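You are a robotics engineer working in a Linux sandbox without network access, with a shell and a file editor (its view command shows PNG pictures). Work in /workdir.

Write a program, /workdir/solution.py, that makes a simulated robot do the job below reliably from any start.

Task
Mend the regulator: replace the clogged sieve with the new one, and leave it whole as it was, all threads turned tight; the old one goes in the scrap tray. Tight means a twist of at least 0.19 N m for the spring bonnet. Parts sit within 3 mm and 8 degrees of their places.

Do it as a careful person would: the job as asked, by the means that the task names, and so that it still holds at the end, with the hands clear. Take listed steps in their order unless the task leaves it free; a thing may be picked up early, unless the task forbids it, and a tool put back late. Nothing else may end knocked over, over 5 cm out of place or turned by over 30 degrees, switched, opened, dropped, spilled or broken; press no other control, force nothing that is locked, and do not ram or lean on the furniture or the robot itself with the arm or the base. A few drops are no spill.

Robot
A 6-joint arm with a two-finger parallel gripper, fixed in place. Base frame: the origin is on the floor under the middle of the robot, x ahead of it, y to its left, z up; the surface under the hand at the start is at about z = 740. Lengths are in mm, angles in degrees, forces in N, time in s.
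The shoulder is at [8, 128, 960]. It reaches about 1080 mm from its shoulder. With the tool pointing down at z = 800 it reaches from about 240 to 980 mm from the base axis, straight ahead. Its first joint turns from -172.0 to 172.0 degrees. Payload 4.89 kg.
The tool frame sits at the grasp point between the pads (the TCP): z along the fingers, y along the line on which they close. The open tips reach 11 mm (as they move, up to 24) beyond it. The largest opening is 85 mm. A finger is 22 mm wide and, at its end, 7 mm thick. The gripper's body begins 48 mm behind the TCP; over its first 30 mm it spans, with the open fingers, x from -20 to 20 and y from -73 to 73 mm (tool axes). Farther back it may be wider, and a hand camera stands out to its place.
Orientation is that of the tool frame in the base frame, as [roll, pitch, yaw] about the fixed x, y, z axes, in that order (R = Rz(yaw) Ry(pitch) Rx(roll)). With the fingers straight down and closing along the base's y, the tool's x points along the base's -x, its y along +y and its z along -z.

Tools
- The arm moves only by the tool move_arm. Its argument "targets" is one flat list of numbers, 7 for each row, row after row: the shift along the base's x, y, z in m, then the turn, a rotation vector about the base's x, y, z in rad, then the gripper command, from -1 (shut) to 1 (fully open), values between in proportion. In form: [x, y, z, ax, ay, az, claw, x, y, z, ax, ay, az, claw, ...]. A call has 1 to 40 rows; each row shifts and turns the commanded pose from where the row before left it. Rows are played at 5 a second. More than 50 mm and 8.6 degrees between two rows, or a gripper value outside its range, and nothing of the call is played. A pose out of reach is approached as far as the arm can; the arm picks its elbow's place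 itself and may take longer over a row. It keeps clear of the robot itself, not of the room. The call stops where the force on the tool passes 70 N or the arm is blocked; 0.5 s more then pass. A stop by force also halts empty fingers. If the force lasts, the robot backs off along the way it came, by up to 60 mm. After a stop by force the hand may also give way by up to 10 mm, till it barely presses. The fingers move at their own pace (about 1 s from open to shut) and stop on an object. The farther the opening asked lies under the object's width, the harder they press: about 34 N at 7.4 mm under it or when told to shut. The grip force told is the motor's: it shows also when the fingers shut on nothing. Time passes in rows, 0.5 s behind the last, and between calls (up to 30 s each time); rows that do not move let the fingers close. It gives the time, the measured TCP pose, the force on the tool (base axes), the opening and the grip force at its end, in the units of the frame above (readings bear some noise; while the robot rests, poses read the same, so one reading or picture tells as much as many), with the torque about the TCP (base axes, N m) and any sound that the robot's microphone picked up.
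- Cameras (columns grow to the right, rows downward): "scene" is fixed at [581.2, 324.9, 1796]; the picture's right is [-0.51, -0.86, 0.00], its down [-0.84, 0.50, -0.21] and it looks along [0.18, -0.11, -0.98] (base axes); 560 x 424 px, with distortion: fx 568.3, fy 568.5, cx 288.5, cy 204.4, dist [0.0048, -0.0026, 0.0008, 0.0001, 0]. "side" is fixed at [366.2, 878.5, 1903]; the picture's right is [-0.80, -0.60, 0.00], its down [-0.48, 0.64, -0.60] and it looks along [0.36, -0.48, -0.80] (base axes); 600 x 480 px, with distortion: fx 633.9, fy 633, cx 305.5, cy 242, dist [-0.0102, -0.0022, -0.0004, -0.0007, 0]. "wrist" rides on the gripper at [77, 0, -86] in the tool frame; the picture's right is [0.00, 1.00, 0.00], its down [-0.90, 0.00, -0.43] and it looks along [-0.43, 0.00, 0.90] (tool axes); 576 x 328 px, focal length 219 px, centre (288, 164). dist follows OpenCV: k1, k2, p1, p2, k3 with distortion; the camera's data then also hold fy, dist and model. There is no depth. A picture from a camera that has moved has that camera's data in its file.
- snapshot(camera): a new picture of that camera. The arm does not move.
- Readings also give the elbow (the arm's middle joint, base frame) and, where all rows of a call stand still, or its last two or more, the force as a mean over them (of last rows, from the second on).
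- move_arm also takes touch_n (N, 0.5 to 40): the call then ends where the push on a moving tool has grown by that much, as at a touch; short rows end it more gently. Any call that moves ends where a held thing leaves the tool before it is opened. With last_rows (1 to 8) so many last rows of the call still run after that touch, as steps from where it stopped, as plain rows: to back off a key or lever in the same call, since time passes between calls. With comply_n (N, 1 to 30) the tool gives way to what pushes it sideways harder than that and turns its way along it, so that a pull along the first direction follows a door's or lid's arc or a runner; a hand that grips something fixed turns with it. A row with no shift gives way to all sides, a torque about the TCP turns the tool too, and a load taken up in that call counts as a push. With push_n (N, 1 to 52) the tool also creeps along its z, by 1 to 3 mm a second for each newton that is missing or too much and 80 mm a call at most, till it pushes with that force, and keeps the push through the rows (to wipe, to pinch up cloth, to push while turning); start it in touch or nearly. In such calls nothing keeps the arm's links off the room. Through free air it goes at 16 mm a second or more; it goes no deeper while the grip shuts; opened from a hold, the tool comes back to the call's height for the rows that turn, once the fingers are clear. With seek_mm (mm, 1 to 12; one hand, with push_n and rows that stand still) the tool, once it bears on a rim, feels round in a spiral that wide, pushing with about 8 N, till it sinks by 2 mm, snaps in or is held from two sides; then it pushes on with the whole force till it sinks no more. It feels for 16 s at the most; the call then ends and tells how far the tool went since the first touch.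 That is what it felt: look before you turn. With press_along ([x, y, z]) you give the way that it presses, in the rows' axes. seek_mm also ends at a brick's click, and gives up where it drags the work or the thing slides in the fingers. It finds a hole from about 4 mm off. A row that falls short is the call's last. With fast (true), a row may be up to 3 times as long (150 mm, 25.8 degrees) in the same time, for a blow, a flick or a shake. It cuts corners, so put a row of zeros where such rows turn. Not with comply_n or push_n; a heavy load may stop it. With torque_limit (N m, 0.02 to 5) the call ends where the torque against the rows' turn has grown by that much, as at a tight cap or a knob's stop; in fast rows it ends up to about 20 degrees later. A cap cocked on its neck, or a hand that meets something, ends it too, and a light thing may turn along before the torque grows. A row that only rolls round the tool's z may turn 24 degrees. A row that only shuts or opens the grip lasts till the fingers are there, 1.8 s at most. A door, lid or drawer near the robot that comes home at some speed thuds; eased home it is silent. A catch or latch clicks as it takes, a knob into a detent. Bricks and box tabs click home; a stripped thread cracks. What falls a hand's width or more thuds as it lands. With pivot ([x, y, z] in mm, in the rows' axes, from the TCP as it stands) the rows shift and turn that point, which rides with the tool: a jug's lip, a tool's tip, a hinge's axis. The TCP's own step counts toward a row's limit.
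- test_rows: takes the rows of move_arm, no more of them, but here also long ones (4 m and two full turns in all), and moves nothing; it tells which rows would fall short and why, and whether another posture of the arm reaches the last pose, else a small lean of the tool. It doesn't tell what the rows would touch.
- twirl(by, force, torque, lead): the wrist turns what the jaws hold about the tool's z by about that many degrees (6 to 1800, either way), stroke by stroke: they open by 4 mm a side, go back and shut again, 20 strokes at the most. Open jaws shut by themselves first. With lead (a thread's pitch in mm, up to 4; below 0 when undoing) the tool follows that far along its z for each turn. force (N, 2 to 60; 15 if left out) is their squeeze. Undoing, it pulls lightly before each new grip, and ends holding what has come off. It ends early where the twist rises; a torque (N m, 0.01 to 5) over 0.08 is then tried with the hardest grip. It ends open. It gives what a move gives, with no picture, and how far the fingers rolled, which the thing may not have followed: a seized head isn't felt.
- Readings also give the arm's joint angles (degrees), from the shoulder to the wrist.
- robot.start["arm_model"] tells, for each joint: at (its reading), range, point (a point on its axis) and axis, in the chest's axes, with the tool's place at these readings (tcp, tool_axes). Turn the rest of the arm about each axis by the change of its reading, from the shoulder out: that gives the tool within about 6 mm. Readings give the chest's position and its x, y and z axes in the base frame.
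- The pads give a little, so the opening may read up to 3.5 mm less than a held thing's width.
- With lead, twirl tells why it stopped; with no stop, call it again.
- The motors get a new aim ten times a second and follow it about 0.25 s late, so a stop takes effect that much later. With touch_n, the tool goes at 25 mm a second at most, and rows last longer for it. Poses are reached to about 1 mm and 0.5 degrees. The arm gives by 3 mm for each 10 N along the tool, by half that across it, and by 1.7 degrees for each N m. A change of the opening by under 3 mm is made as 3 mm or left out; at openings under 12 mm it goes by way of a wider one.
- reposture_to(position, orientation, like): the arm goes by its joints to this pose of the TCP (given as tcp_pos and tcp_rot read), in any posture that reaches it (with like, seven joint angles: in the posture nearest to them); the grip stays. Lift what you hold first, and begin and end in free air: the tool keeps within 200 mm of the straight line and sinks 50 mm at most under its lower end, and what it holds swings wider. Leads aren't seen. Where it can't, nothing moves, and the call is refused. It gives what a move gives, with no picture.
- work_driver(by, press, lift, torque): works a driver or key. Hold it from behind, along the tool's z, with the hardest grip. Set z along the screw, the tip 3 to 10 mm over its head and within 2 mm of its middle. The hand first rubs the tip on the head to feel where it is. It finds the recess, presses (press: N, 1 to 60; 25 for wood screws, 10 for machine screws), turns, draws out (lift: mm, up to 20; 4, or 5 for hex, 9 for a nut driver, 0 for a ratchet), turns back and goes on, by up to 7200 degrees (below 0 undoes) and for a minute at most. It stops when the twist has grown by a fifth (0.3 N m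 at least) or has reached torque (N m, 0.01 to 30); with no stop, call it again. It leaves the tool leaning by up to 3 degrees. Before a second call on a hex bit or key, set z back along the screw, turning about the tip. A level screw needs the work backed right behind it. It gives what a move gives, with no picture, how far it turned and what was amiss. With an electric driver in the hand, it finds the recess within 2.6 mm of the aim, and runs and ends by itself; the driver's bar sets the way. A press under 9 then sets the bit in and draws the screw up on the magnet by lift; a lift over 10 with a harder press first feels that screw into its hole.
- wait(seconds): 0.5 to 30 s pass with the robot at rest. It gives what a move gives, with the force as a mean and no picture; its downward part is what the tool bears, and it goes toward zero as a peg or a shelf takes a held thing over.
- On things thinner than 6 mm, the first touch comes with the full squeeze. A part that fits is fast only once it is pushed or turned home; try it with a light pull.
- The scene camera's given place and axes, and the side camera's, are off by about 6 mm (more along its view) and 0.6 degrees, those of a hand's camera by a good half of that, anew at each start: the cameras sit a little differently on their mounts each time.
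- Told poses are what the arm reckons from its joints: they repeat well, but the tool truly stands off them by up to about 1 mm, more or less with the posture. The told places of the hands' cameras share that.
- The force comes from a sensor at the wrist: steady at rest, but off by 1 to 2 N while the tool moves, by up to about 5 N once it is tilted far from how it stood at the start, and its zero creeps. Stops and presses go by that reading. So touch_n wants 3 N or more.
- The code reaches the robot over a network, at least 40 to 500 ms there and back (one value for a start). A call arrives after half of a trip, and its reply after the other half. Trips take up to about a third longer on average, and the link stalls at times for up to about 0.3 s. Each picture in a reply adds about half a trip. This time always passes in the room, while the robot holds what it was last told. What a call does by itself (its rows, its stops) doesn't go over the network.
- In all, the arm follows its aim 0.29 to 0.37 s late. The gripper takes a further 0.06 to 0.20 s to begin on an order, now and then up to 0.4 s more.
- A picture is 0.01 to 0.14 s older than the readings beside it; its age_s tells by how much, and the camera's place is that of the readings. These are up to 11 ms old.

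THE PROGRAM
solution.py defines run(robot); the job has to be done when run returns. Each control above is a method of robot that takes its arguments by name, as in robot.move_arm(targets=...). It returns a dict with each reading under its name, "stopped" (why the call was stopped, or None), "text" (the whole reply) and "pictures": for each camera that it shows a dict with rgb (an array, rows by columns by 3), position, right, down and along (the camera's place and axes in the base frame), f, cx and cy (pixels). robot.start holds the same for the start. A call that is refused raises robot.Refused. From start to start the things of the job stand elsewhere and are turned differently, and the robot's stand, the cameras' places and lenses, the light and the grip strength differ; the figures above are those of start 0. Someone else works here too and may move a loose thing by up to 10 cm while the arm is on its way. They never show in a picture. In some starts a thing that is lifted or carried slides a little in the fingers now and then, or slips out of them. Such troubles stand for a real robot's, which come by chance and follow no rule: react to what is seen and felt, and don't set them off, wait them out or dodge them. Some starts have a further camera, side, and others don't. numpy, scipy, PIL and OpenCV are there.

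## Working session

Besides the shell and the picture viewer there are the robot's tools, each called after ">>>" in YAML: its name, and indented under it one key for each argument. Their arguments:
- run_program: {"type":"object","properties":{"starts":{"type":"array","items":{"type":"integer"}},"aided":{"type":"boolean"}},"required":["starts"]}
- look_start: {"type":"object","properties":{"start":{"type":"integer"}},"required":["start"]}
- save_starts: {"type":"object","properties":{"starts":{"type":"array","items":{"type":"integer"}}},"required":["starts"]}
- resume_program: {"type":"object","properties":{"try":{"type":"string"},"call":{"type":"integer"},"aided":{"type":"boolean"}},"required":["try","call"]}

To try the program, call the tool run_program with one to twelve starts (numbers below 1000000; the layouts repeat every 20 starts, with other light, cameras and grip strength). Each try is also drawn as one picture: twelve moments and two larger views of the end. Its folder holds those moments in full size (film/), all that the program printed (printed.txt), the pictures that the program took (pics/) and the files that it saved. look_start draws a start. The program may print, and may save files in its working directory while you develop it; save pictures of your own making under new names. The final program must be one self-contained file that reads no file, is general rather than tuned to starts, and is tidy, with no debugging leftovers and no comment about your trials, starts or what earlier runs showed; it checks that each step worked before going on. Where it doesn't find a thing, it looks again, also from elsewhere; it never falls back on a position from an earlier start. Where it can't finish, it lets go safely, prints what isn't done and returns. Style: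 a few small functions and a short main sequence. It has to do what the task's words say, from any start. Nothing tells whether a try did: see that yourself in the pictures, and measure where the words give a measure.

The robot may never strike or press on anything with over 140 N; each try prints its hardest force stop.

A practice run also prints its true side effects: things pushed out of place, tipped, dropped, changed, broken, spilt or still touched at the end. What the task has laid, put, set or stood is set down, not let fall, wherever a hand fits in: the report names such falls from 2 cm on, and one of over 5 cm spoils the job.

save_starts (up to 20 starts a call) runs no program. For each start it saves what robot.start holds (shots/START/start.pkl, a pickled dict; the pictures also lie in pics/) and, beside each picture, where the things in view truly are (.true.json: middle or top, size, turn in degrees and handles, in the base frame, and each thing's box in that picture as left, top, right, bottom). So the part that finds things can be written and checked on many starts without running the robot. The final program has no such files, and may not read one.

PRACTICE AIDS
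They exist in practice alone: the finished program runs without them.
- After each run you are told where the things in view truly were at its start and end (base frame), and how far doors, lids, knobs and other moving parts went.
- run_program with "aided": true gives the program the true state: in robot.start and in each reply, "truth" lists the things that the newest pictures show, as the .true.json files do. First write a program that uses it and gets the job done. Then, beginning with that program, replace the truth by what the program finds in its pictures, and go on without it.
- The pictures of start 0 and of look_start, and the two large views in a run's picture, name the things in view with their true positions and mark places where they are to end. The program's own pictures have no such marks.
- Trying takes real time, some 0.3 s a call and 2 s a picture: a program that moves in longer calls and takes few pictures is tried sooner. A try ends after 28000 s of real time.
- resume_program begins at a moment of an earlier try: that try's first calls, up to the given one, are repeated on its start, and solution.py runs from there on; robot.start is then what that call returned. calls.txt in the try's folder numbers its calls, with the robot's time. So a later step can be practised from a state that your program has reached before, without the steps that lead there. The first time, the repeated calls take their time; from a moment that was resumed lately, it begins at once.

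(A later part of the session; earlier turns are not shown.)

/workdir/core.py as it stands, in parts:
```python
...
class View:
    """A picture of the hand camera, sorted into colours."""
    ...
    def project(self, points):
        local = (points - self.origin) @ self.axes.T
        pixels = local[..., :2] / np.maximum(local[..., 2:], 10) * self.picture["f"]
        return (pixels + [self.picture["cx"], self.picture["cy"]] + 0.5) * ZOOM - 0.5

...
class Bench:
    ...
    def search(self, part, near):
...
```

```bash
cd /workdir && sed -n 330,700p core.py; echo -------; cat shim.py; echo ------; cat t9.py; echo -----; cat dev.py; echo ----; cat t10.py
```

```text
                break
        if self.reading["stopped"] or "push_n" in guards or np.linalg.norm(self.reading["tcp_pos"] - goal[:3]) > 4:
            self.take_stock()
            return False
        return True

    def go(self, *goal, **options):
        if not self.move(*goal, **options):
            raise Trouble(self.reading["stopped"] or "the arm fell short")

    def travel(self, position, yaw=0, lean=0, opening=None):
        """Rises first and sinks last."""
        top = max(self.position[2], position[2])
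        if top > self.position[2] + 10:
            self.go(reachable(self.position, top) if top > CRUISE else np.r_[self.position[:2], top])
        if top > position[2] + 10:
            self.go(reachable(position, top), yaw, lean, opening)
        self.go(position, yaw, lean, opening)

    def shut(self, part):
        self.move(opening=part.width - 9, rest=2)
        if not self.holds(part):
            raise Trouble(f"the fingers missed the {part.name}")

    def holds(self, part):
        return self.reading["grip_force"] > 5 and abs(self.reading["gripper_width"] + 1 - part.width) < 4

    def release(self, part):
        self.move(opening=part.width + 20, rest=1)

    def twist(self):
        return self.reading["wrist_torque"][2]


def reachable(point, height):
    """The point at that height, drawn in to where the fingers can point down."""
    limit = REACH - 0.35 * max(height - CRUISE, 0)
    return np.r_[np.multiply(point[:2], min(1, limit / apart(point, (0, 0)))), height]


# ---------------------------------------------------------------- the job

class Bench:
    def __init__(self, robot):
        self.robot, self.hand = robot, Hand(robot)
        self.wood, self.mount, self.axis = None, np.zeros(6), None
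        self.view, self.last, self.tray = None, {}, None

    def look(self, position=None, yaw=0):
        if position is not None:
            self.hand.travel(position, yaw, 0, 85)
        picture = self.robot.snapshot(camera="wrist")["pictures"]["wrist"]
        if self.wood is None:
            self.wood = np.median(picture["rgb"][:130, 100:-100], axis=(0, 1))
        self.view = View(picture, self.wood, self.mount)
        return self.view

    def look_over(self, point, height):
        return self.look(reachable((point[0] + 50, point[1]), height))

    def survey(self, near=None):
        """Views of the whole bench, the nearest first."""
        stations = STATIONS if near is None else [near] + sorted(STATIONS, key=lambda s: apart(s, near))
        return (self.look(reachable(station, HIGH)) for station in stations)

    def find_regulator(self):
        for view in self.survey():
            for spot in marks(view, BONNET, BONNET.seat):
                pose = refine([view], BONNET, Pose(np.r_[spot, BONNET.seat]), (8, 8))
                if view.likeness(BONNET, pose) > 0.75:
                    again = self.look_over(pose.foot, HIGH)
                    pose = refine([again], BONNET, pose, (6, 6))
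                    if again.likeness(BONNET, pose) > 0.75:
                        with suppress(Trouble):
                            return self.measure_regulator(pose)
        raise Trouble("the regulator is not to be seen")

    def measure_regulator(self, pose):
        out, views = bearing(pose.foot), []
        for turn, ahead, inward, above in ((0, 0, 30, 225), (-90, 0, 30, 225), (-90, 55, 70, 140), (-90, 0, 0, 132),
                                           (0, 0, 0, 132), (90, 0, 0, 132), (90, 55, 70, 140), (90, 70, 30, 225)):
            position = pose.foot + ahead * towards(out + turn) - inward * towards(out) + above * UP
            views.append(self.look(position, out + turn))
        self.mount, self.axis = calibrate(views, pose)
        for part in (BONNET, VALVE, OLD_SIEVE):
            self.last[part] = self.seat(part)

    def seat(self, part):
        return Pose(np.r_[self.axis, part.seat], "regulator")

    def find_tray(self):
        def middle(view):
            red = view.plan("red", TRAY_FLOOR + 15, 30)
            return GRID[red > red.max() - 0.1].mean(0) if red.max() > 0.65 else None

        for view in self.survey(self.axis if self.tray is None else self.tray):
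            spot = middle(view)
            self.tray = None if spot is None else middle(self.look_over(spot, HIGH))
            if self.tray is not None:
                return Pose(np.r_[self.tray, TRAY_FLOOR], "tray")
        raise Trouble("the scrap tray is not to be seen")

    def free_spot(self, leaning):
        """A bare place near the regulator, with a free lane beside it for a leaning hand."""
        crowd = crowding(self.look(reachable(self.axis - [170, 0], HIGH)), 35)
        cost = 30 * crowd(GRID) + np.linalg.norm(GRID - self.axis + [100, 0], axis=-1) / 100
        if leaning:
            cost += sum(10 * crowd(GRID + length * towards(LANE)[:2]) for length in (80, 160))
        cost[np.abs(np.linalg.norm(GRID, axis=-1) - 660) > 180] = np.inf
        spot = GRID[np.unravel_index(cost.argmin(), cost.shape)]
        if crowd(spot) > 0.15:
            raise Trouble("there is no free place on the bench")
        return Pose(np.r_[spot, TABLE])

    def seated(self, part):
        """The part's pose in the regulator, if it is there."""
        views = [self.look(np.r_[self.axis, part.seat + part.shape[-1][2] + 48], yaw) for yaw in (70, 0)]
        pose = refine(views, part, self.seat(part), (1, 1, 4))
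        if apart(pose.foot, self.axis) < 4 and all(view.likeness(part, pose) > 0.6 for view in views):
            return pose

    def sighted(self, view, part, clear):
        """Sightings that can't be the regulator or one of the other parts."""
        taken = [self.axis] + [pose.foot for other, pose in self.last.items() if other is not part]
        return [pose for pose in sightings(view, part, clear) if all(apart(pose.foot, spot) > 30 for spot in taken)]

    def confirm(self, part, guess, height, clear=0.45):
        """The part's pose as seen from right above a guess, if it is about there."""
        middle = lambda pose: pose.foot + part.mark[1] * pose.axis
        view = self.look_over(middle(guess), height)
        return next((p for p in self.sighted(view, part, clear) if apart(middle(p), middle(guess)) < 45), None)

    def search(self, part, near):
        for clear in (0.7, 0.45):
            for view in self.survey(near):
                for pose in self.sighted(view, part, clear)[:3]:
                    pose = self.confirm(part, pose, HIGH, clear)
                    pose = pose and self.confirm(part, pose, CRUISE)
                    if pose:
                        return pose
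        raise Trouble(f"the {part.name} is not to be seen")

    def find(self, part):
        """Looks where the part was last, then in the regulator, then all over the bench."""
        last = self.last.get(part)
        pose = self.confirm(part, last, CRUISE) if last and last.place != "regulator" else None
        pose = pose or last and self.seated(part) or self.search(part, last.foot if last else self.axis)
        self.last[part] = pose
        return pose

    def reach_for(self, part, pose, yaw, lean):
        """Brings the open fingers round a part, and makes sure that it is still there."""
        hand, along = self.hand, attitude(yaw, lean).apply(UP)
        tcp = pose.foot + (part.lying[2] if pose.tilt else part.grip) * pose.axis
        tcp += along / along[2] * max(0, (TRAY_FLOOR if pose.place == "tray" else TABLE) + 29 - tcp[2])
        hand.travel(np.r_[tcp[:2], CRUISE], yaw, lean, part.width + 20)
        hand.go(tcp, step=5, touch_n=8)
        view = self.look()
        seen = refine([view], part, pose, (2, 2))
        if view.likeness(part, seen) < 0.55 or apart(seen.foot, pose.foot) > 3.5:
            raise Trouble(f"the {part.name} is no longer where it was")

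    def lower(self, part, tcp, yaw, lean, place):
        """Carries the held part over to where the TCP belongs and lowers it till it stands."""
        hand = self.hand
        hand.go(np.r_[hand.position[:2], part.carry], step=15)
        hand.go(np.r_[tcp[:2], part.carry], yaw, lean, step=25)
        if hand.move(tcp + 45 * UP, step=5, touch_n=6):
            hand.move(tcp - 5 * UP, step=2, touch_n=4)
        if place == "regulator" and hand.holds(part) and hand.position[2] > tcp[2] + 14:
            hand.move(rest=1, push_n=6, seek_mm=3)
        if not hand.holds(part):
            raise Trouble(f"the {part.name} slipped out")
        if hand.position[2] > tcp[2] + 14:
            raise Trouble(f"the {part.name} does not go down")

    def carry(self, part, pose, yaw, lean, goal):
        """Takes a part and sets it down upright at the goal, or else back where it was."""
        hand = self.hand
        try:
            self.reach_for(part, pose, yaw, lean)
            hand.shut(part)
            origin = np.array(hand.reading["tcp_pos"])
            foot = attitude(yaw, lean).inv().apply(pose.foot - origin) * [1, 0, 1]
            new_lean = lean - pose.tilt
            new_yaw = 0 if new_lean == 0 else LANE if new_lean < 0 else LANE - 180
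            try:
                self.lower(part, goal.foot - attitude(new_yaw, new_lean).apply(foot), new_yaw, new_lean, goal.place)
                self.last[part] = goal
            except Trouble:
                if hand.holds(part):
                    self.lower(part, origin, yaw, lean, pose.place)
                raise
        finally:
            hand.release(part)
            hand.move(np.r_[hand.position[:2], max(CRUISE, hand.position[2])], step=15)

    def bring(self, part, place):
        """Moves a part to the bench, the tray or the regulator, until it is seen there."""
        for _ in range(TRIES):
            pose = self.find(part)
            high = pose.foot[2] - part.seat > (14 if part is BONNET else 3)
            if pose.place == place and not (place == "regulator" and high):
                return
            yaw, lean = grip_attitude(self.view, part, pose)
            goal = (self.free_spot(bool(lean)) if lean or place == "bench"
                    else self.find_tray() if place == "tray" else self.seat(part))
            try:
                self.carry(part, pose, yaw, lean, goal)
            except Trouble as trouble:
                print(f"Trying again: {trouble}")
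        raise Trouble(f"the {part.name} would not go to the {place}")

    def stroke(self, sense, **guards):
        """Takes a new grip on the bonnet and turns it, following the thread; sense 1 undoes it."""
        hand, middle = self.hand, self.hand.reading["joint angles"][0]
        hand.release(BONNET)
        hand.go(np.r_[self.axis, hand.position[2]], lean=0)
        hand.go(yaw=middle - sense * STROKE / 2)
        hand.shut(BONNET)
        return hand.move(hand.position + sense * STROKE / 360 * PITCH * UP, middle + sense * STROKE / 2, **guards)

    def unscrew(self):
        hand = self.hand
        self.reach_for(BONNET, self.find(BONNET), 0, 0)
        for count in range(1, 12):
            self.stroke(1)
            if count * STROKE > THREAD:
                held = hand.position
                free = hand.move(held + 7 * UP, step=1.5, touch_n=7)
                hand.move(held, step=2)
                if free:
                    return self.withdraw()
        raise Trouble("the bonnet does not come loose")

    def snug(self):
        """Turns on in small steps, and gives the highest steady twist."""
        twists = []
        while len(twists) < 10 and max(twists, default=0) < TIGHT_AIM:
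            self.hand.move(yaw=self.hand.yaw - 3.5, rest=3)
            twists.append(self.hand.twist())
        return max(twists)

    def screw_down(self):
        self.reach_for(BONNET, self.last[BONNET], 0, 0)
        for count in range(1, 10):
            stopped = not self.stroke(-1, torque_limit=0.3)
            if (stopped or count * STROKE > THREAD) and self.snug() > TIGHT:
                self.withdraw()
                if abs(self.find(BONNET).foot[2] - BONNET.seat) > 3:
                    raise Trouble("the bonnet has jammed before its seat")
                return
        raise Trouble("the bonnet does not get tight")

    def withdraw(self):
        self.hand.release(BONNET)
        self.hand.move(np.r_[self.hand.position[:2], max(CRUISE, self.hand.position[2])], step=15)


def run(robot):
    bench = Bench(robot)
    steps = [
        ("find the regulator", bench.find_regulator),
        ("find the new sieve", lambda: bench.find(NEW_SIEVE)),
        ("unscrew the bonnet", bench.unscrew),
        ("lift off the bonnet", lambda: bench.bring(BONNET, "bench")),
        ("lift out the valve", lambda: bench.bring(VALVE, "bench")),
        ("scrap the clogged sieve", lambda: bench.bring(OLD_SIEVE, "tray")),
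        ("put in the new sieve", lambda: bench.bring(NEW_SIEVE, "regulator")),
        ("put back the valve", lambda: bench.bring(VALVE, "regulator")),
        ("put on the bonnet", lambda: bench.bring(BONNET, "regulator")),
        ("screw the bonnet tight", bench.screw_down),
        ("see that the clogged sieve is in the tray", lambda: bench.bring(OLD_SIEVE, "tray")),
    ]
    try:
        while steps:
            steps[0][1]()
            steps.pop(0)
        print("The regulator is mended.")
    except (Trouble, robot.Refused) as trouble:
        print(f"Stopped: {trouble}. Not done: {', '.join(name for name, _ in steps)}.")
    bench.withdraw()
-------


# ======== debug shim
import builtins, pickle, traceback, time as _t
_LOG=open('log.txt','w'); _PICS=[]
def _l(*a): builtins.print(*a,file=_LOG,flush=True)
def print(*a): builtins.print(*a); _l('PRINT',*a)
_N={'bonnet':'spring bonnet','valve':'valve cartridge'}
class _R:
    def __init__(s,r): s.r=r; s.start=r.start; s.Refused=r.Refused; s.truth=[]; s.t=0; s.n=0
    def __getattr__(s,k):
        def f(**kw):
            res=getattr(s.r,k)(**kw); s.t=res.get('time_s',s.t); s.n+=1
            if k=='snapshot':
                s.truth=res.get('truth',[]); _PICS.append(dict(t=s.t,pic=res['pictures'][kw['camera']],truth=s.truth))
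            return res
        return f
def _fmt(x):
    if isinstance(x,Pose): return f'<{x.place} {x.foot.round(1)} t{x.tilt:.0f} h{x.heading:.0f}>'
    if isinstance(x,Part): return x.name
    if isinstance(x,np.ndarray): return str(x.round(1))
    if isinstance(x,float): return f'{x:.2f}'
    return '' if isinstance(x,View) else str(x)
def _wrap(name):
    old=getattr(Bench,name)
    def f(self,*a,**k):
        try: out=old(self,*a,**k)
        except Trouble as e: _l(f'{self.robot.t:6.1f} #{self.robot.n}',name,*map(_fmt,a),'TROUBLE',e); raise
        extra=''
        if isinstance(out,Pose) and a and isinstance(a[0],Part):
            T=[t for t in self.robot.truth if t['name']==_N.get(a[0].name,a[0].name)]
            extra=f'L {self.view.likeness(a[0],out):.2f} pic {len(_PICS)-1}'
            if T: extra+=f" ERR {(out.foot-[*T[0]['centre'][:2],T[0]['foot_top_z'][0]]).round(1)} tilt {T[0]['tilt']}"
        if name=='reach_for':
            s=refine([self.view],a[0],a[1],(2,2)); extra=f'L {self.view.likeness(a[0],s):.2f} shift {(s.foot-a[1].foot).round(1)[:2]}'
        if name=='measure_regulator': extra=f'mount {self.mount.round(2)} axis {self.axis.round(2)} wood {self.wood}'
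        if name=='lower': extra=f'high {self.hand.position[2]-a[1][2]:.1f} off {(self.hand.position-a[1])[:2].round(1)}'
        _l(f'{self.robot.t:6.1f} #{self.robot.n}',name,*map(_fmt,a),'->',_fmt(out),extra); return out
    setattr(Bench,name,f)
for _n in 'measure_regulator find_tray free_spot seated confirm search reach_for lower stroke snug unscrew'.split():
    if hasattr(Bench,_n): _wrap(_n)
_mv=Hand.move
def _move(self,*a,**k):
    ok=_mv(self,*a,**k); r=self.reading
    _l(f"      mv {r['time_s']} {'ok' if ok else 'NO'} {r['tcp_pos']} d {(r['tcp_pos']-self.position).round(1)} y{self.yaw:.0f} l{self.lean:.1f} w {r['gripper_width']} g {r['grip_force']} F {r['contact_force']} T {r['wrist_torque'][2]} j7 {r['joint angles'][-1]}",{q:v for q,v in k.items() if q not in('step','rest','opening','yaw','lean')} or '',(r['stopped'] or '')[:70])
    return ok
Hand.move=_move
_run=run
def run(robot):
    t0=_t.process_time()
    try: _run(_R(robot))
    except Exception: _l(traceback.format_exc()); builtins.print(traceback.format_exc()[-600:])
    finally:
        _l('cpu',_t.process_time()-t0); pickle.dump(_PICS,open('pics.pkl','wb'))
------
from core import *
import pickle,time,sys
from dev import data,RUNS
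MM=pickle.load(open('mounts2.pkl','rb'))
P={'spring bonnet':BONNET,'valve cartridge':VALVE,'clogged sieve':OLD_SIEVE,'new sieve':NEW_SIEVE}
from collections import Counter
ALL=[]; C=Counter(); t0=time.time(); n=0
for r in RUNS:
    D=data(r); wood=np.median(D[1]['pic']['rgb'][:130].reshape(-1,3),0); reg=MM[r][6:8]
    for i,d in enumerate(D):
        if not(d['tag'].split()[0] in('above','near','survey') or i in(1,8)): continue
        v=View(d['pic'],wood,MM[r][:6]); n+=1
        for name,part in P.items():
            T=[q for q in d['truth'] if q['name']==name]
            S=sightings(v,part,.45)
            hit=False
            for k,s in enumerate(S):
                c=s.foot+s.axis*{'bonnet':52,'valve':30}.get(part.name,22.5)
                K=d['known'].get(name)
                ref=T[0] if T else K
                info=(r[-2:],i,d['tag'],name,k,c.round(),s.tilt,'L',round(v.likeness(part,s),2),'G',round(v.surround(part,s,'ground'),2),'own',round(v.surround(part,s,part.mark[0]),2),'ang',round(np.degrees(np.arctan2(np.linalg.norm((c-v.origin)[:2]),v.origin[2]-c[2]))))
                if ref and np.linalg.norm(c-ref['centre'])<12 and abs(s.tilt-min(ref['tilt'],180-ref['tilt']) if part.reversible else s.tilt-ref['tilt'])<15: hit=True; C[name,'hit',s.tilt>0]+=1; ALL.append((1,)+info)
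                elif ref and np.linalg.norm(c-ref['centre'])<30: hit=True; C[name,'wrongpose']+=1; print('POSE',*info,ref['centre'],ref['tilt'])
                else: C[name,'false',s.tilt>0]+=1; print('FALSE',*info); ALL.append((0,)+info)
            if T and not hit and T[0]['centre'][2]<796 and not(name=='valve cartridge' and T[0]['tilt']>5):
                px=v.project(np.array(T[0]['centre']))/2
                if 25<px[0]<550 and 20<px[1]<195: C[name,'miss']+=1; print('MISS',r[-2:],i,d['tag'],name,T[0]['centre'],T[0]['tilt'],px.round())
print(sorted(C.items(),key=str),(time.time()-t0)/n/4)

pickle.dump(ALL,open('all.pkl','wb'))
-----
import pickle,glob,numpy as np,cv2
from scipy.optimize import least_squares
from scipy.spatial.transform import Rotation as Rot
A=lambda x:np.asarray(x,float)
RUNS=sorted(glob.glob('runs/012_*'))
def data(r): return pickle.load(open(r+'/data.pkl','rb'))
def cam(p,m):
    ax=np.array([p['right'],p['down'],p['along']])
    return A(p['position'])+m[:3]@ax, Rot.from_rotvec(np.radians(m[3:6])).as_matrix()@ax
def proj(p,m,P):
    o,ax=cam(p,m); q=(A(P)-o)@ax.T
    return q[...,:2]/q[...,2:]*p['f']+[p['cx'],p['cy']]
def circle(c,r,n=48):
    t=np.linspace(0,2*np.pi,n,endpoint=False); return A(c)+r*np.c_[np.cos(t),np.sin(t),0*t]
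----
from core import *
import pickle,sys
from dev import data,RUNS
MM=pickle.load(open('mounts2.pkl','rb'))
COL=dict(wood=(120,170,210),dark=(40,40,40),brown=(20,60,150),pale=(170,170,170),white=(255,255,255),brass=(0,220,255),red=(0,0,255),green=(0,200,0),blue=(255,0,0))
def cmap(v):
    o=np.zeros(v.rgb.shape,np.uint8); o[:]=(255,0,255)
    for k,c in COL.items(): o[v.masks[k]]=c
    o[v.masks['dark']&v.masks['brown']]=(10,30,90); o[v.masks['dark']&v.masks['pale']]=(100,100,100); o[v.masks['wood']&v.masks['brown']]=(70,115,180)
    return o
if __name__=='__main__':
  ims=[]
  for r in RUNS:
    D=data(r); wood=np.median(D[1]['pic']['rgb'][:130].reshape(-1,3),0)
    for tag,name in (('near clogged sieve','clogged sieve'),('above new sieve','new sieve'),('near new sieve','new sieve'),('cal','new sieve')):
        d=[d for d in D if d['tag']==tag]; T=[q for q in d[0]['truth'] if q['name']==name] if d else []
        if not T: ims.append(np.zeros((180,360,3),np.uint8)); continue
        v=View(d[0]['pic'],wood,MM[r][:6]); c=v.project(np.array(T[0]['centre'])); W=np.float32([[1.5,0,90-1.5*c[0]],[0,1.5,90-1.5*c[1]]])
        a=np.clip(v.rgb*[210,170,120],0,255).astype(np.uint8)[:,:,::-1]
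        ims.append(np.hstack([cv2.warpAffine(x,W,(180,180))[::-1,::-1] for x in(a,cmap(v))]))
  cv2.imwrite('v/a.png',np.vstack([np.hstack(ims[i:i+4]) for i in range(0,28,4)]))
```

```bash
cd /workdir && grep -v '  mv' runs/014_start41/log.txt | cut -c1-210; grep -v '  mv' runs/014_start42/log.txt | cut -c1-210 | head -80
```

```text
  27.5 #24 measure_regulator <bench [727.6 441.2 813. ] t0 h0> -> None mount [-1.79  0.28 -7.46  0.41 -0.05 -0.01] axis [729.36 440.77] wood [221. 186. 136.]
  36.5 #29 confirm new sieve <bench [737.8 726.2 740. ] t0 h0> 1100.00 0.70 -> <bench [738.5 725.5 740. ] t0 h0> L 0.89 pic 11 ERR [1.5 1.5 0. ] tilt 0
  40.1 #32 confirm new sieve <bench [738.5 725.5 740. ] t0 h0> 960.00 -> <bench [738.2 725.8 740. ] t0 h0> L 0.92 pic 12 ERR [1.2 1.8 0. ] tilt 0
  40.1 #32 search new sieve [729.4 440.8] -> <bench [738.2 725.8 740. ] t0 h0> L 0.92 pic 12 ERR [1.2 1.8 0. ] tilt 0
  45.5 #36 seated bonnet -> <regulator [728.6 440.6 812.5] t0 h0> L 0.99 pic 14 ERR [-1.4  0.6 -0.5] tilt 0
  51.4 #39 reach_for bonnet <regulator [728.6 440.6 812.5] t0 h0> 0 0 -> None L 0.98 shift [0.2 0.3]
  61.8 #44 stroke 1 -> True 
  74.2 #49 stroke 1 -> True 
  86.0 #54 stroke 1 -> True 
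  98.3 #59 stroke 1 -> True 
 105.5 #63 unscrew -> None 
 111.5 #67 seated bonnet -> <regulator [728.7 440.6 817.8] t0 h0> L 0.99 pic 17 ERR [-1.3  0.6 -1.2] tilt 0
 115.8 #70 free_spot False -> <bench [590. 440. 740.] t0 h0> 
 124.5 #74 reach_for bonnet <regulator [728.7 440.6 817.8] t0 h0> 0 0 -> None L 0.98 shift [0.2 0.1]
 143.0 #79 lower bonnet [588.7 440.  813.4] 0 0.00 bench -> None high 0.9 off [-1.2  0.9]
 148.8 #83 confirm bonnet <bench [590. 440. 740.] t0 h0> 960.00 -> <bench [589.5 441.  740. ] t0 h0> L 0.94 pic 20 ERR [-1.5  0.   0. ] tilt 0
 155.0 #88 seated valve -> <regulator [729.3 440.8 800.1] t0 h0> L 0.84 pic 22 ERR [-0.7  0.8  0.1] tilt 0
 159.4 #91 free_spot False -> <bench [582. 324. 740.] t0 h0> 
 169.3 #95 reach_for valve <regulator [729.3 440.8 800.1] t0 h0> 0 0 -> None L 0.78 shift [-0.8 -0.1]
 186.9 #100 lower valve [581.8 324.  792.6] 0 0.00 bench -> None high 4.0 off [-0.1 -0.3]
 193.2 #104 confirm valve <bench [582. 324. 740.] t0 h0> 960.00 -> <bench [582. 324. 740.] t0 h0> L 0.74 pic 25 ERR [-1.  1.  0.] tilt 0
 199.9 #109 seated clogged sieve -> <regulator [729.1 440.8 791.8] t0 h0> L 0.98 pic 27 ERR [-0.9  0.8 -0.2] tilt 0
 206.6 #114 find_tray -> <tray [699.9 160.1 744. ] t0 h0> 
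 217.7 #118 reach_for clogged sieve <regulator [729.1 440.8 791.8] t0 h0> 0 0 -> None L 0.99 shift [0.4 0.1]
 235.5 #123 lower clogged sieve [699.9 160.1 802.8] 0 0.00 tray -> None high 1.5 off [ 0.2 -0.2]
 241.8 #127 confirm clogged sieve <tray [699.9 160.1 744. ] t0 h0> 960.00 -> None 
 248.7 #132 seated clogged sieve -> None 
 256.2 #137 confirm clogged sieve <tray [701.5 160.8 744. ] t0 h0> 1100.00 0.70 -> <tray [698.  160.2 744. ] t0 h0> L 0.71 pic 35 ERR [-3.   0.2  0. ] tilt 0
 259.8 #140 confirm clogged sieve <tray [698.  160.2 744. ] t0 h0> 960.00 -> None 
 270.7 #147 confirm clogged sieve <tray [679.4 153.1 761.5] t90 h36> 1100.00 0.70 -> <tray [700.  163.2 744. ] t0 h0> L 0.67 pic 39 ERR [-1.   3.2  0. ] tilt 0
 274.3 #150 confirm clogged sieve <tray [700.  163.2 744. ] t0 h0> 960.00 -> <tray [696.8 161.  744. ] t0 h0> L 0.68 pic 40 ERR [-4.2  1.   0. ] tilt 0
 274.3 #150 search clogged sieve [699.9 160.1 744. ] -> <tray [696.8 161.  744. ] t0 h0> L 0.68 pic 40 ERR [-4.2  1.   0. ] tilt 0
 279.0 #152 confirm new sieve <bench [738.2 725.8 740. ] t0 h0> 960.00 -> <bench [738.  725.5 740. ] t0 h0> L 0.93 pic 41 ERR [1.  1.5 0. ] tilt 0
 283.6 #155 free_spot True -> <bench [598. 560. 740.] t0 h0> 
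 297.2 #159 reach_for new sieve <bench [738.  725.5 740. ] t0 h0> 44.51 30 -> None L 0.64 shift [-1.1 -0.7]
 316.1 #164 lower new sieve [598.9 559.1 791. ] -45 30.00 bench -> None high 0.3 off [0.7 0.2]
 323.7 #168 confirm new sieve <bench [598. 560. 740.] t0 h0> 960.00 -> <bench [596.8 562.2 740. ] t0 h0> L 0.99 pic 44 ERR [-1.2  0.2  0. ] tilt 0
 334.0 #171 reach_for new sieve <bench [596.8 562.2 740. ] t0 h0> 0 0 -> None L 0.96 shift [ 0.9 -0.2]
 352.3 #177 lower new sieve [729.5 440.8 842.1] 0 0.00 regulator -> None high 5.9 off [-0.  -0.4]
 362.9 #184 seated new sieve -> <regulator [729.2 440.6 793. ] t0 h0> L 0.98 pic 47 ERR [-0.8  0.6  1. ] tilt 0
 366.8 #187 confirm valve <bench [582. 324. 740.] t0 h0> 960.00 -> <bench [582.2 324.2 740. ] t0 h0> L 0.75 pic 48 ERR [-0.8  1.2  0. ] tilt 0
 376.9 #190 reach_for valve <bench [582.2 324.2 740. ] t0 h0> 0 0 -> None L 0.72 shift [-0.2 -0.3]
 392.7 #195 lower valve [729.8 440.8 849.7] 0 0.00 regulator -> None high 0.1 off [0.8 0.1]
 403.1 #202 seated valve -> <regulator [729.5 441.3 800. ] t0 h0> L 0.85 pic 51 ERR [-0.5  0.3  0. ] tilt 0
 406.0 #205 confirm bonnet <bench [589.5 441.  740. ] t0 h0> 960.00 -> <bench [589.  441.5 740. ] t0 h0> L 0.94 pic 52 ERR [-2.   0.5  0. ] tilt 0
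 415.0 #208 reach_for bonnet <bench [589.  441.5 740. ] t0 h0> 0 0 -> None L 0.99 shift [-0.2  0. ]
 431.1 #213 lower bonnet [729.4 440.8 886. ] 0 0.00 regulator -> None high 6.4 off [-0.8 -0.8]
 440.0 #219 seated bonnet -> <regulator [728.5 440.3 819. ] t0 h0> L 0.98 pic 55 ERR [-1.5  0.3  0. ] tilt 0
 445.4 #222 reach_for bonnet <regulator [728.5 440.3 819. ] t0 h0> 0 0 -> None L 0.98 shift [-0.8  0.5]
 456.3 #227 stroke -1 -> True 
 468.6 #232 stroke -1 -> True 
 480.9 #237 stroke -1 -> True 
 492.8 #242 stroke -1 -> False 
 510.3 #252 snug -> 0.52 
 522.4 #258 seated bonnet -> <regulator [728.6 440.3 813. ] t0 h0> L 0.98 pic 58 ERR [-1.4  0.3  0. ] tilt 0
 525.5 #260 confirm clogged sieve <tray [696.8 161.  744. ] t0 h0> 960.00 -> None 
 532.3 #265 seated clogged sieve -> None 
 539.8 #270 confirm clogged sieve <tray [702. 160. 744.] t0 h0> 1100.00 0.70 -> <tray [700.  160.5 744. ] t0 h0> L 0.80 pic 63 ERR [-1.   0.5  0. ] tilt 0
 543.2 #273 confirm clogged sieve <tray [700.  160.5 744. ] t0 h0> 960.00 -> None 
 554.0 #280 confirm clogged sieve <tray [679.6 152.  761.5] t90 h40> 1100.00 0.70 -> <tray [699.  162.8 744. ] t0 h0> L 0.78 pic 67 ERR [-2.   2.8  0. ] tilt 0
 557.5 #283 confirm clogged sieve <tray [699.  162.8 744. ] t0 h0> 960.00 -> None 
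 566.2 #288 confirm clogged sieve <tray [708.2 158.2 744. ] t0 h0> 1100.00 0.70 -> <tray [698.5 159.5 744. ] t0 h0> L 0.84 pic 70 ERR [-2.5 -0.5  0. ] tilt 0
 569.6 #291 confirm clogged sieve <tray [698.5 159.5 744. ] t0 h0> 960.00 -> None 
 578.5 #296 confirm clogged sieve <tray [705.8 166.  744. ] t0 h0> 1100.00 0.70 -> <tray [697.5 160.  744. ] t0 h0> L 0.95 pic 73 ERR [-3.5  0.   0. ] tilt 0
 582.1 #299 confirm clogged sieve <tray [697.5 160.  744. ] t0 h0> 960.00 -> None 
 599.3 #306 confirm clogged sieve <tray [708.  169.8 744. ] t0 h0> 1100.00 0.70 -> <tray [698.  160.5 744. ] t0 h0> L 0.71 pic 77 ERR [-3.   0.5  0. ] tilt 0
 602.8 #309 confirm clogged sieve <tray [698.  160.5 744. ] t0 h0> 960.00 -> None 
 606.4 #312 confirm clogged sieve <tray [718.  179.8 744. ] t0 h0> 1100.00 0.70 -> None 
 616.1 #316 confirm clogged sieve <tray [709.2 146.  744. ] t0 h0> 1100.00 0.70 -> None 
 625.5 #320 confirm clogged sieve <tray [701.8 172.  744. ] t0 h0> 1100.00 0.70 -> <tray [702.  160.5 744. ] t0 h0> L 0.82 pic 83 ERR [1.  0.5 0. ] tilt 0
 629.1 #323 confirm clogged sieve <tray [702.  160.5 744. ] t0 h0> 960.00 -> <tray [697.2 159.  744. ] t0 h0> L 0.77 pic 84 ERR [-3.8 -1.   0. ] tilt 0
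 629.1 #323 search clogged sieve [696.8 161.  744. ] -> <tray [697.2 159.  744. ] t0 h0> L 0.77 pic 84 ERR [-3.8 -1.   0. ] tilt 0
PRINT The regulator is mended.
cpu 18.086666208999997
  28.1 #24 measure_regulator <bench [680.4 384.9 813. ] t0 h0> -> None mount [ 4.02 -1.69 -2.17  0.18 -0.19 -0.3 ] axis [679.28 390.28] wood [218. 171. 111.]
  37.4 #29 confirm new sieve <bench [633. 570. 740.] t0 h0> 1100.00 0.70 -> <bench [634. 568. 740.] t0 h0> L 0.91 pic 11 ERR [0. 1. 0.] tilt 0
  41.3 #32 confirm new sieve <bench [634. 568. 740.] t0 h0> 960.00 -> <bench [633. 567. 740.] t0 h0> L 0.99 pic 12 ERR [-1.  0.  0.] tilt 0
  41.3 #32 search new sieve [679.3 390.3] -> <bench [633. 567. 740.] t0 h0> L 0.99 pic 12 ERR [-1.  0.  0.] tilt 0
  47.2 #36 seated bonnet -> <regulator [678.3 390.3 812.5] t0 h0> L 0.99 pic 14 ERR [-1.7  0.3 -0.5] tilt 0
  53.5 #39 reach_for bonnet <regulator [678.3 390.3 812.5] t0 h0> 0 0 -> None L 0.98 shift [ 0.3 -0.2]
  64.4 #44 stroke 1 -> True 
  77.5 #49 stroke 1 -> True 
  90.0 #54 stroke 1 -> True 
 102.5 #59 stroke 1 -> True 
 110.1 #63 unscrew -> None 
 116.5 #67 seated bonnet -> <regulator [679.  390.2 817.8] t0 h0> L 0.98 pic 17 ERR [-1.   0.2 -1.2] tilt 0
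 121.1 #70 free_spot False -> <bench [538. 392. 740.] t0 h0> 
 130.3 #74 reach_for bonnet <regulator [679.  390.2 817.8] t0 h0> 0 0 -> None L 0.98 shift [ 0.4 -0.1]
 149.9 #79 lower bonnet [538.9 392.  813.2] 0 0.00 bench -> None high -1.2 off [0.6 0.4]
 156.7 #83 confirm bonnet <bench [538. 392. 740.] t0 h0> 960.00 -> <bench [538.5 392.5 740. ] t0 h0> L 0.95 pic 20 ERR [-1.5  0.5  0. ] tilt 0
 163.5 #88 seated valve -> <regulator [679.  390.1 799.6] t0 h0> L 0.84 pic 22 ERR [-1.   0.1 -0.4] tilt 0
 168.3 #91 free_spot False -> <bench [534. 276. 740.] t0 h0> 
 178.9 #95 reach_for valve <regulator [679.  390.1 799.6] t0 h0> 0 0 -> None L 0.84 shift [ 0.6 -0.1]
 196.5 #100 lower valve [533.4 276.  790.2] 0 0.00 bench -> None high 2.1 off [ 0.1 -0.5]
 203.1 #104 confirm valve <bench [534. 276. 740.] t0 h0> 960.00 -> <bench [533.5 276.2 740. ] t0 h0> L 0.70 pic 25 ERR [-1.5  0.2  0. ] tilt 0
 210.4 #109 seated clogged sieve -> <regulator [679.3 390.4 792. ] t0 h0> L 0.90 pic 27 ERR [-0.7  0.4  0. ] tilt 0
 217.7 #114 find_tray -> <tray [648.8 109.7 744. ] t0 h0> 
 229.6 #118 reach_for clogged sieve <regulator [679.3 390.4 792. ] t0 h0> 0 0 -> None L 0.98 shift [0.2 0. ]
 248.0 #123 lower clogged sieve [648.3 109.7 802.4] 0 0.00 tray -> None high 0.1 off [-1.1 -0.5]
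 254.5 #127 confirm clogged sieve <tray [648.8 109.7 744. ] t0 h0> 960.00 -> <tray [647.5 112.2 744. ] t0 h0> L 0.75 pic 31 ERR [-1.5  3.2  0. ] tilt 0
 259.5 #129 confirm new sieve <bench [633. 567. 740.] t0 h0> 960.00 -> <bench [633.2 567.2 740. ] t0 h0> L 0.98 pic 32 ERR [-0.8  0.2  0. ] tilt 0
 270.0 #132 reach_for new sieve <bench [633.2 567.2 740. ] t0 h0> -15 0 -> None L 0.99 shift [ 0.5 -0.7]
 286.1 #137 lower new sieve [679.  390.3 841.3] 0 0.00 regulator -> None high 6.8 off [-0.5 -0.2]
 297.4 #144 seated new sieve -> <regulator [679.5 390.  793.1] t0 h0> L 0.99 pic 35 ERR [-0.5 -0.   1.1] tilt 0
 301.4 #147 confirm valve <bench [533.5 276.2 740. ] t0 h0> 960.00 -> <bench [534.5 276.5 740. ] t0 h0> L 0.73 pic 36 ERR [-0.5  0.5  0. ] tilt 0
 311.9 #150 reach_for valve <bench [534.5 276.5 740. ] t0 h0> 0 0 -> None L 0.81 shift [-0.1 -0.8]
 329.1 #155 lower valve [679.7 390.3 850.1] 0 0.00 regulator -> None high -0.2 off [-0.4  0.7]
 340.4 #162 seated valve -> <regulator [678.5 391.1 799.2] t0 h0> L 0.85 pic 39 ERR [-0.5  0.1 -0.8] tilt 0
 343.8 #165 confirm bonnet <bench [538.5 392.5 740. ] t0 h0> 960.00 -> <bench [538.5 392.5 740. ] t0 h0> L 0.93 pic 40 ERR [-1.5  0.5  0. ] tilt 0
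 353.2 #168 reach_for bonnet <bench [538.5 392.5 740. ] t0 h0> 0 0 -> None L 0.98 shift [-0.6  0.1]
 370.2 #173 lower bonnet [679.6 390.3 886.6] 0 0.00 regulator -> None high 6.3 off [-0.4 -0.3]
 379.5 #179 seated bonnet -> <regulator [679.1 390.4 817.2] t0 h0> L 0.98 pic 43 ERR [-0.9  0.4 -1.8] tilt 0
 385.5 #182 reach_for bonnet <regulator [679.1 390.4 817.2] t0 h0> 0 0 -> None L 0.98 shift [ 0.6 -0.2]
 397.1 #187 stroke -1 -> True 
 409.6 #192 stroke -1 -> True 
 422.1 #197 stroke -1 -> True 
 434.4 #202 stroke -1 -> False 
 447.6 #209 snug -> 0.43 
 460.3 #215 seated bonnet -> <regulator [678.7 390.  812.8] t0 h0> L 0.98 pic 46 ERR [-1.3 -0.  -0.2] tilt 0
 463.6 #217 confirm clogged sieve <tray [647.5 112.2 744. ] t0 h0> 960.00 -> <tray [645.8 108.  744. ] t0 h0> L 0.65 pic 47 ERR [-3.2 -1.   0. ] tilt 0
PRINT The regulator is mended.
cpu 6.009900615
```

```bash
cd /workdir && cat > pm.py <<'EOF'
# montage of pictures of a run round a true thing, with colour classes:  pm.py out run name idx,idx,... [zoom]
from core import *
import pickle,sys,re
COL=dict(wood=(120,170,210),shade=(90,90,90),dark=(40,40,40),brown=(20,60,150),pale=(170,170,170),brass=(0,220,255),red=(0,0,255),green=(0,200,0),blue=(255,0,0))
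def cmap(v):
    o=np.zeros(v.rgb.shape,np.uint8); o[:]=(255,0,255)
    for k,c in COL.items():
        if k in v.masks: o[v.masks[k]]=c
    o[v.masks['dark']&v.masks['brown']]=(10,30,90); o[v.masks['dark']&v.masks['pale']]=(100,100,100); o[v.masks['wood']&v.masks['brown']]=(70,115,180)
    return o
def load(run):
    D=pickle.load(open(run+'/pics.pkl','rb')); L=open(run+'/log.txt').read()
    m=re.search(r'mount \[(.*?)\] axis \[(.*?)\] wood \[(.*?)\]',L)
    return D,[np.array(g.split(),float) for g in m.groups()]
def tile(v,c,z=1.5,n=200):
    W=np.float32([[z,0,n/2-z*c[0]],[0,z,n/2-z*c[1]]])
    a=np.clip(v.rgb*[210,170,120],0,255).astype(np.uint8)[:,:,::-1]
    return np.hstack([cv2.warpAffine(x,W,(n,n))[::-1,::-1] for x in(a,cmap(v))])
def sheet(ims,cols):
    ims=ims+[ims[0]*0]*(-len(ims)%cols)
    return np.vstack([np.hstack(ims[i:i+cols]) for i in range(0,len(ims),cols)])
if __name__=='__main__':
    ims=[]; z=float(sys.argv[3])
    for spec in sys.argv[4:]:
        run,idx=spec.split(':'); D,(mount,axis,wood)=load(run)
        for i in map(int,idx.split(',')):
            v=View(D[i]['pic'],wood,mount); T=[t for t in D[i]['truth'] if t['name']==sys.argv[2]]
            c=v.project(np.array(T[0]['centre'])) if T else (576,328)
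            t=np.ascontiguousarray(tile(v,c,z)); cv2.putText(t,f'{run[-2:]}:{i}',(2,12),0,.4,(255,255,255)); ims.append(t)
    cv2.imwrite(sys.argv[1],sheet(ims,3))
EOF
python3 pm.py v/a.png "clogged sieve" 2 runs/014_start41:30,31,35,39,40,63,67 runs/014_start42:30,31,47
```

```text
(no output)
```

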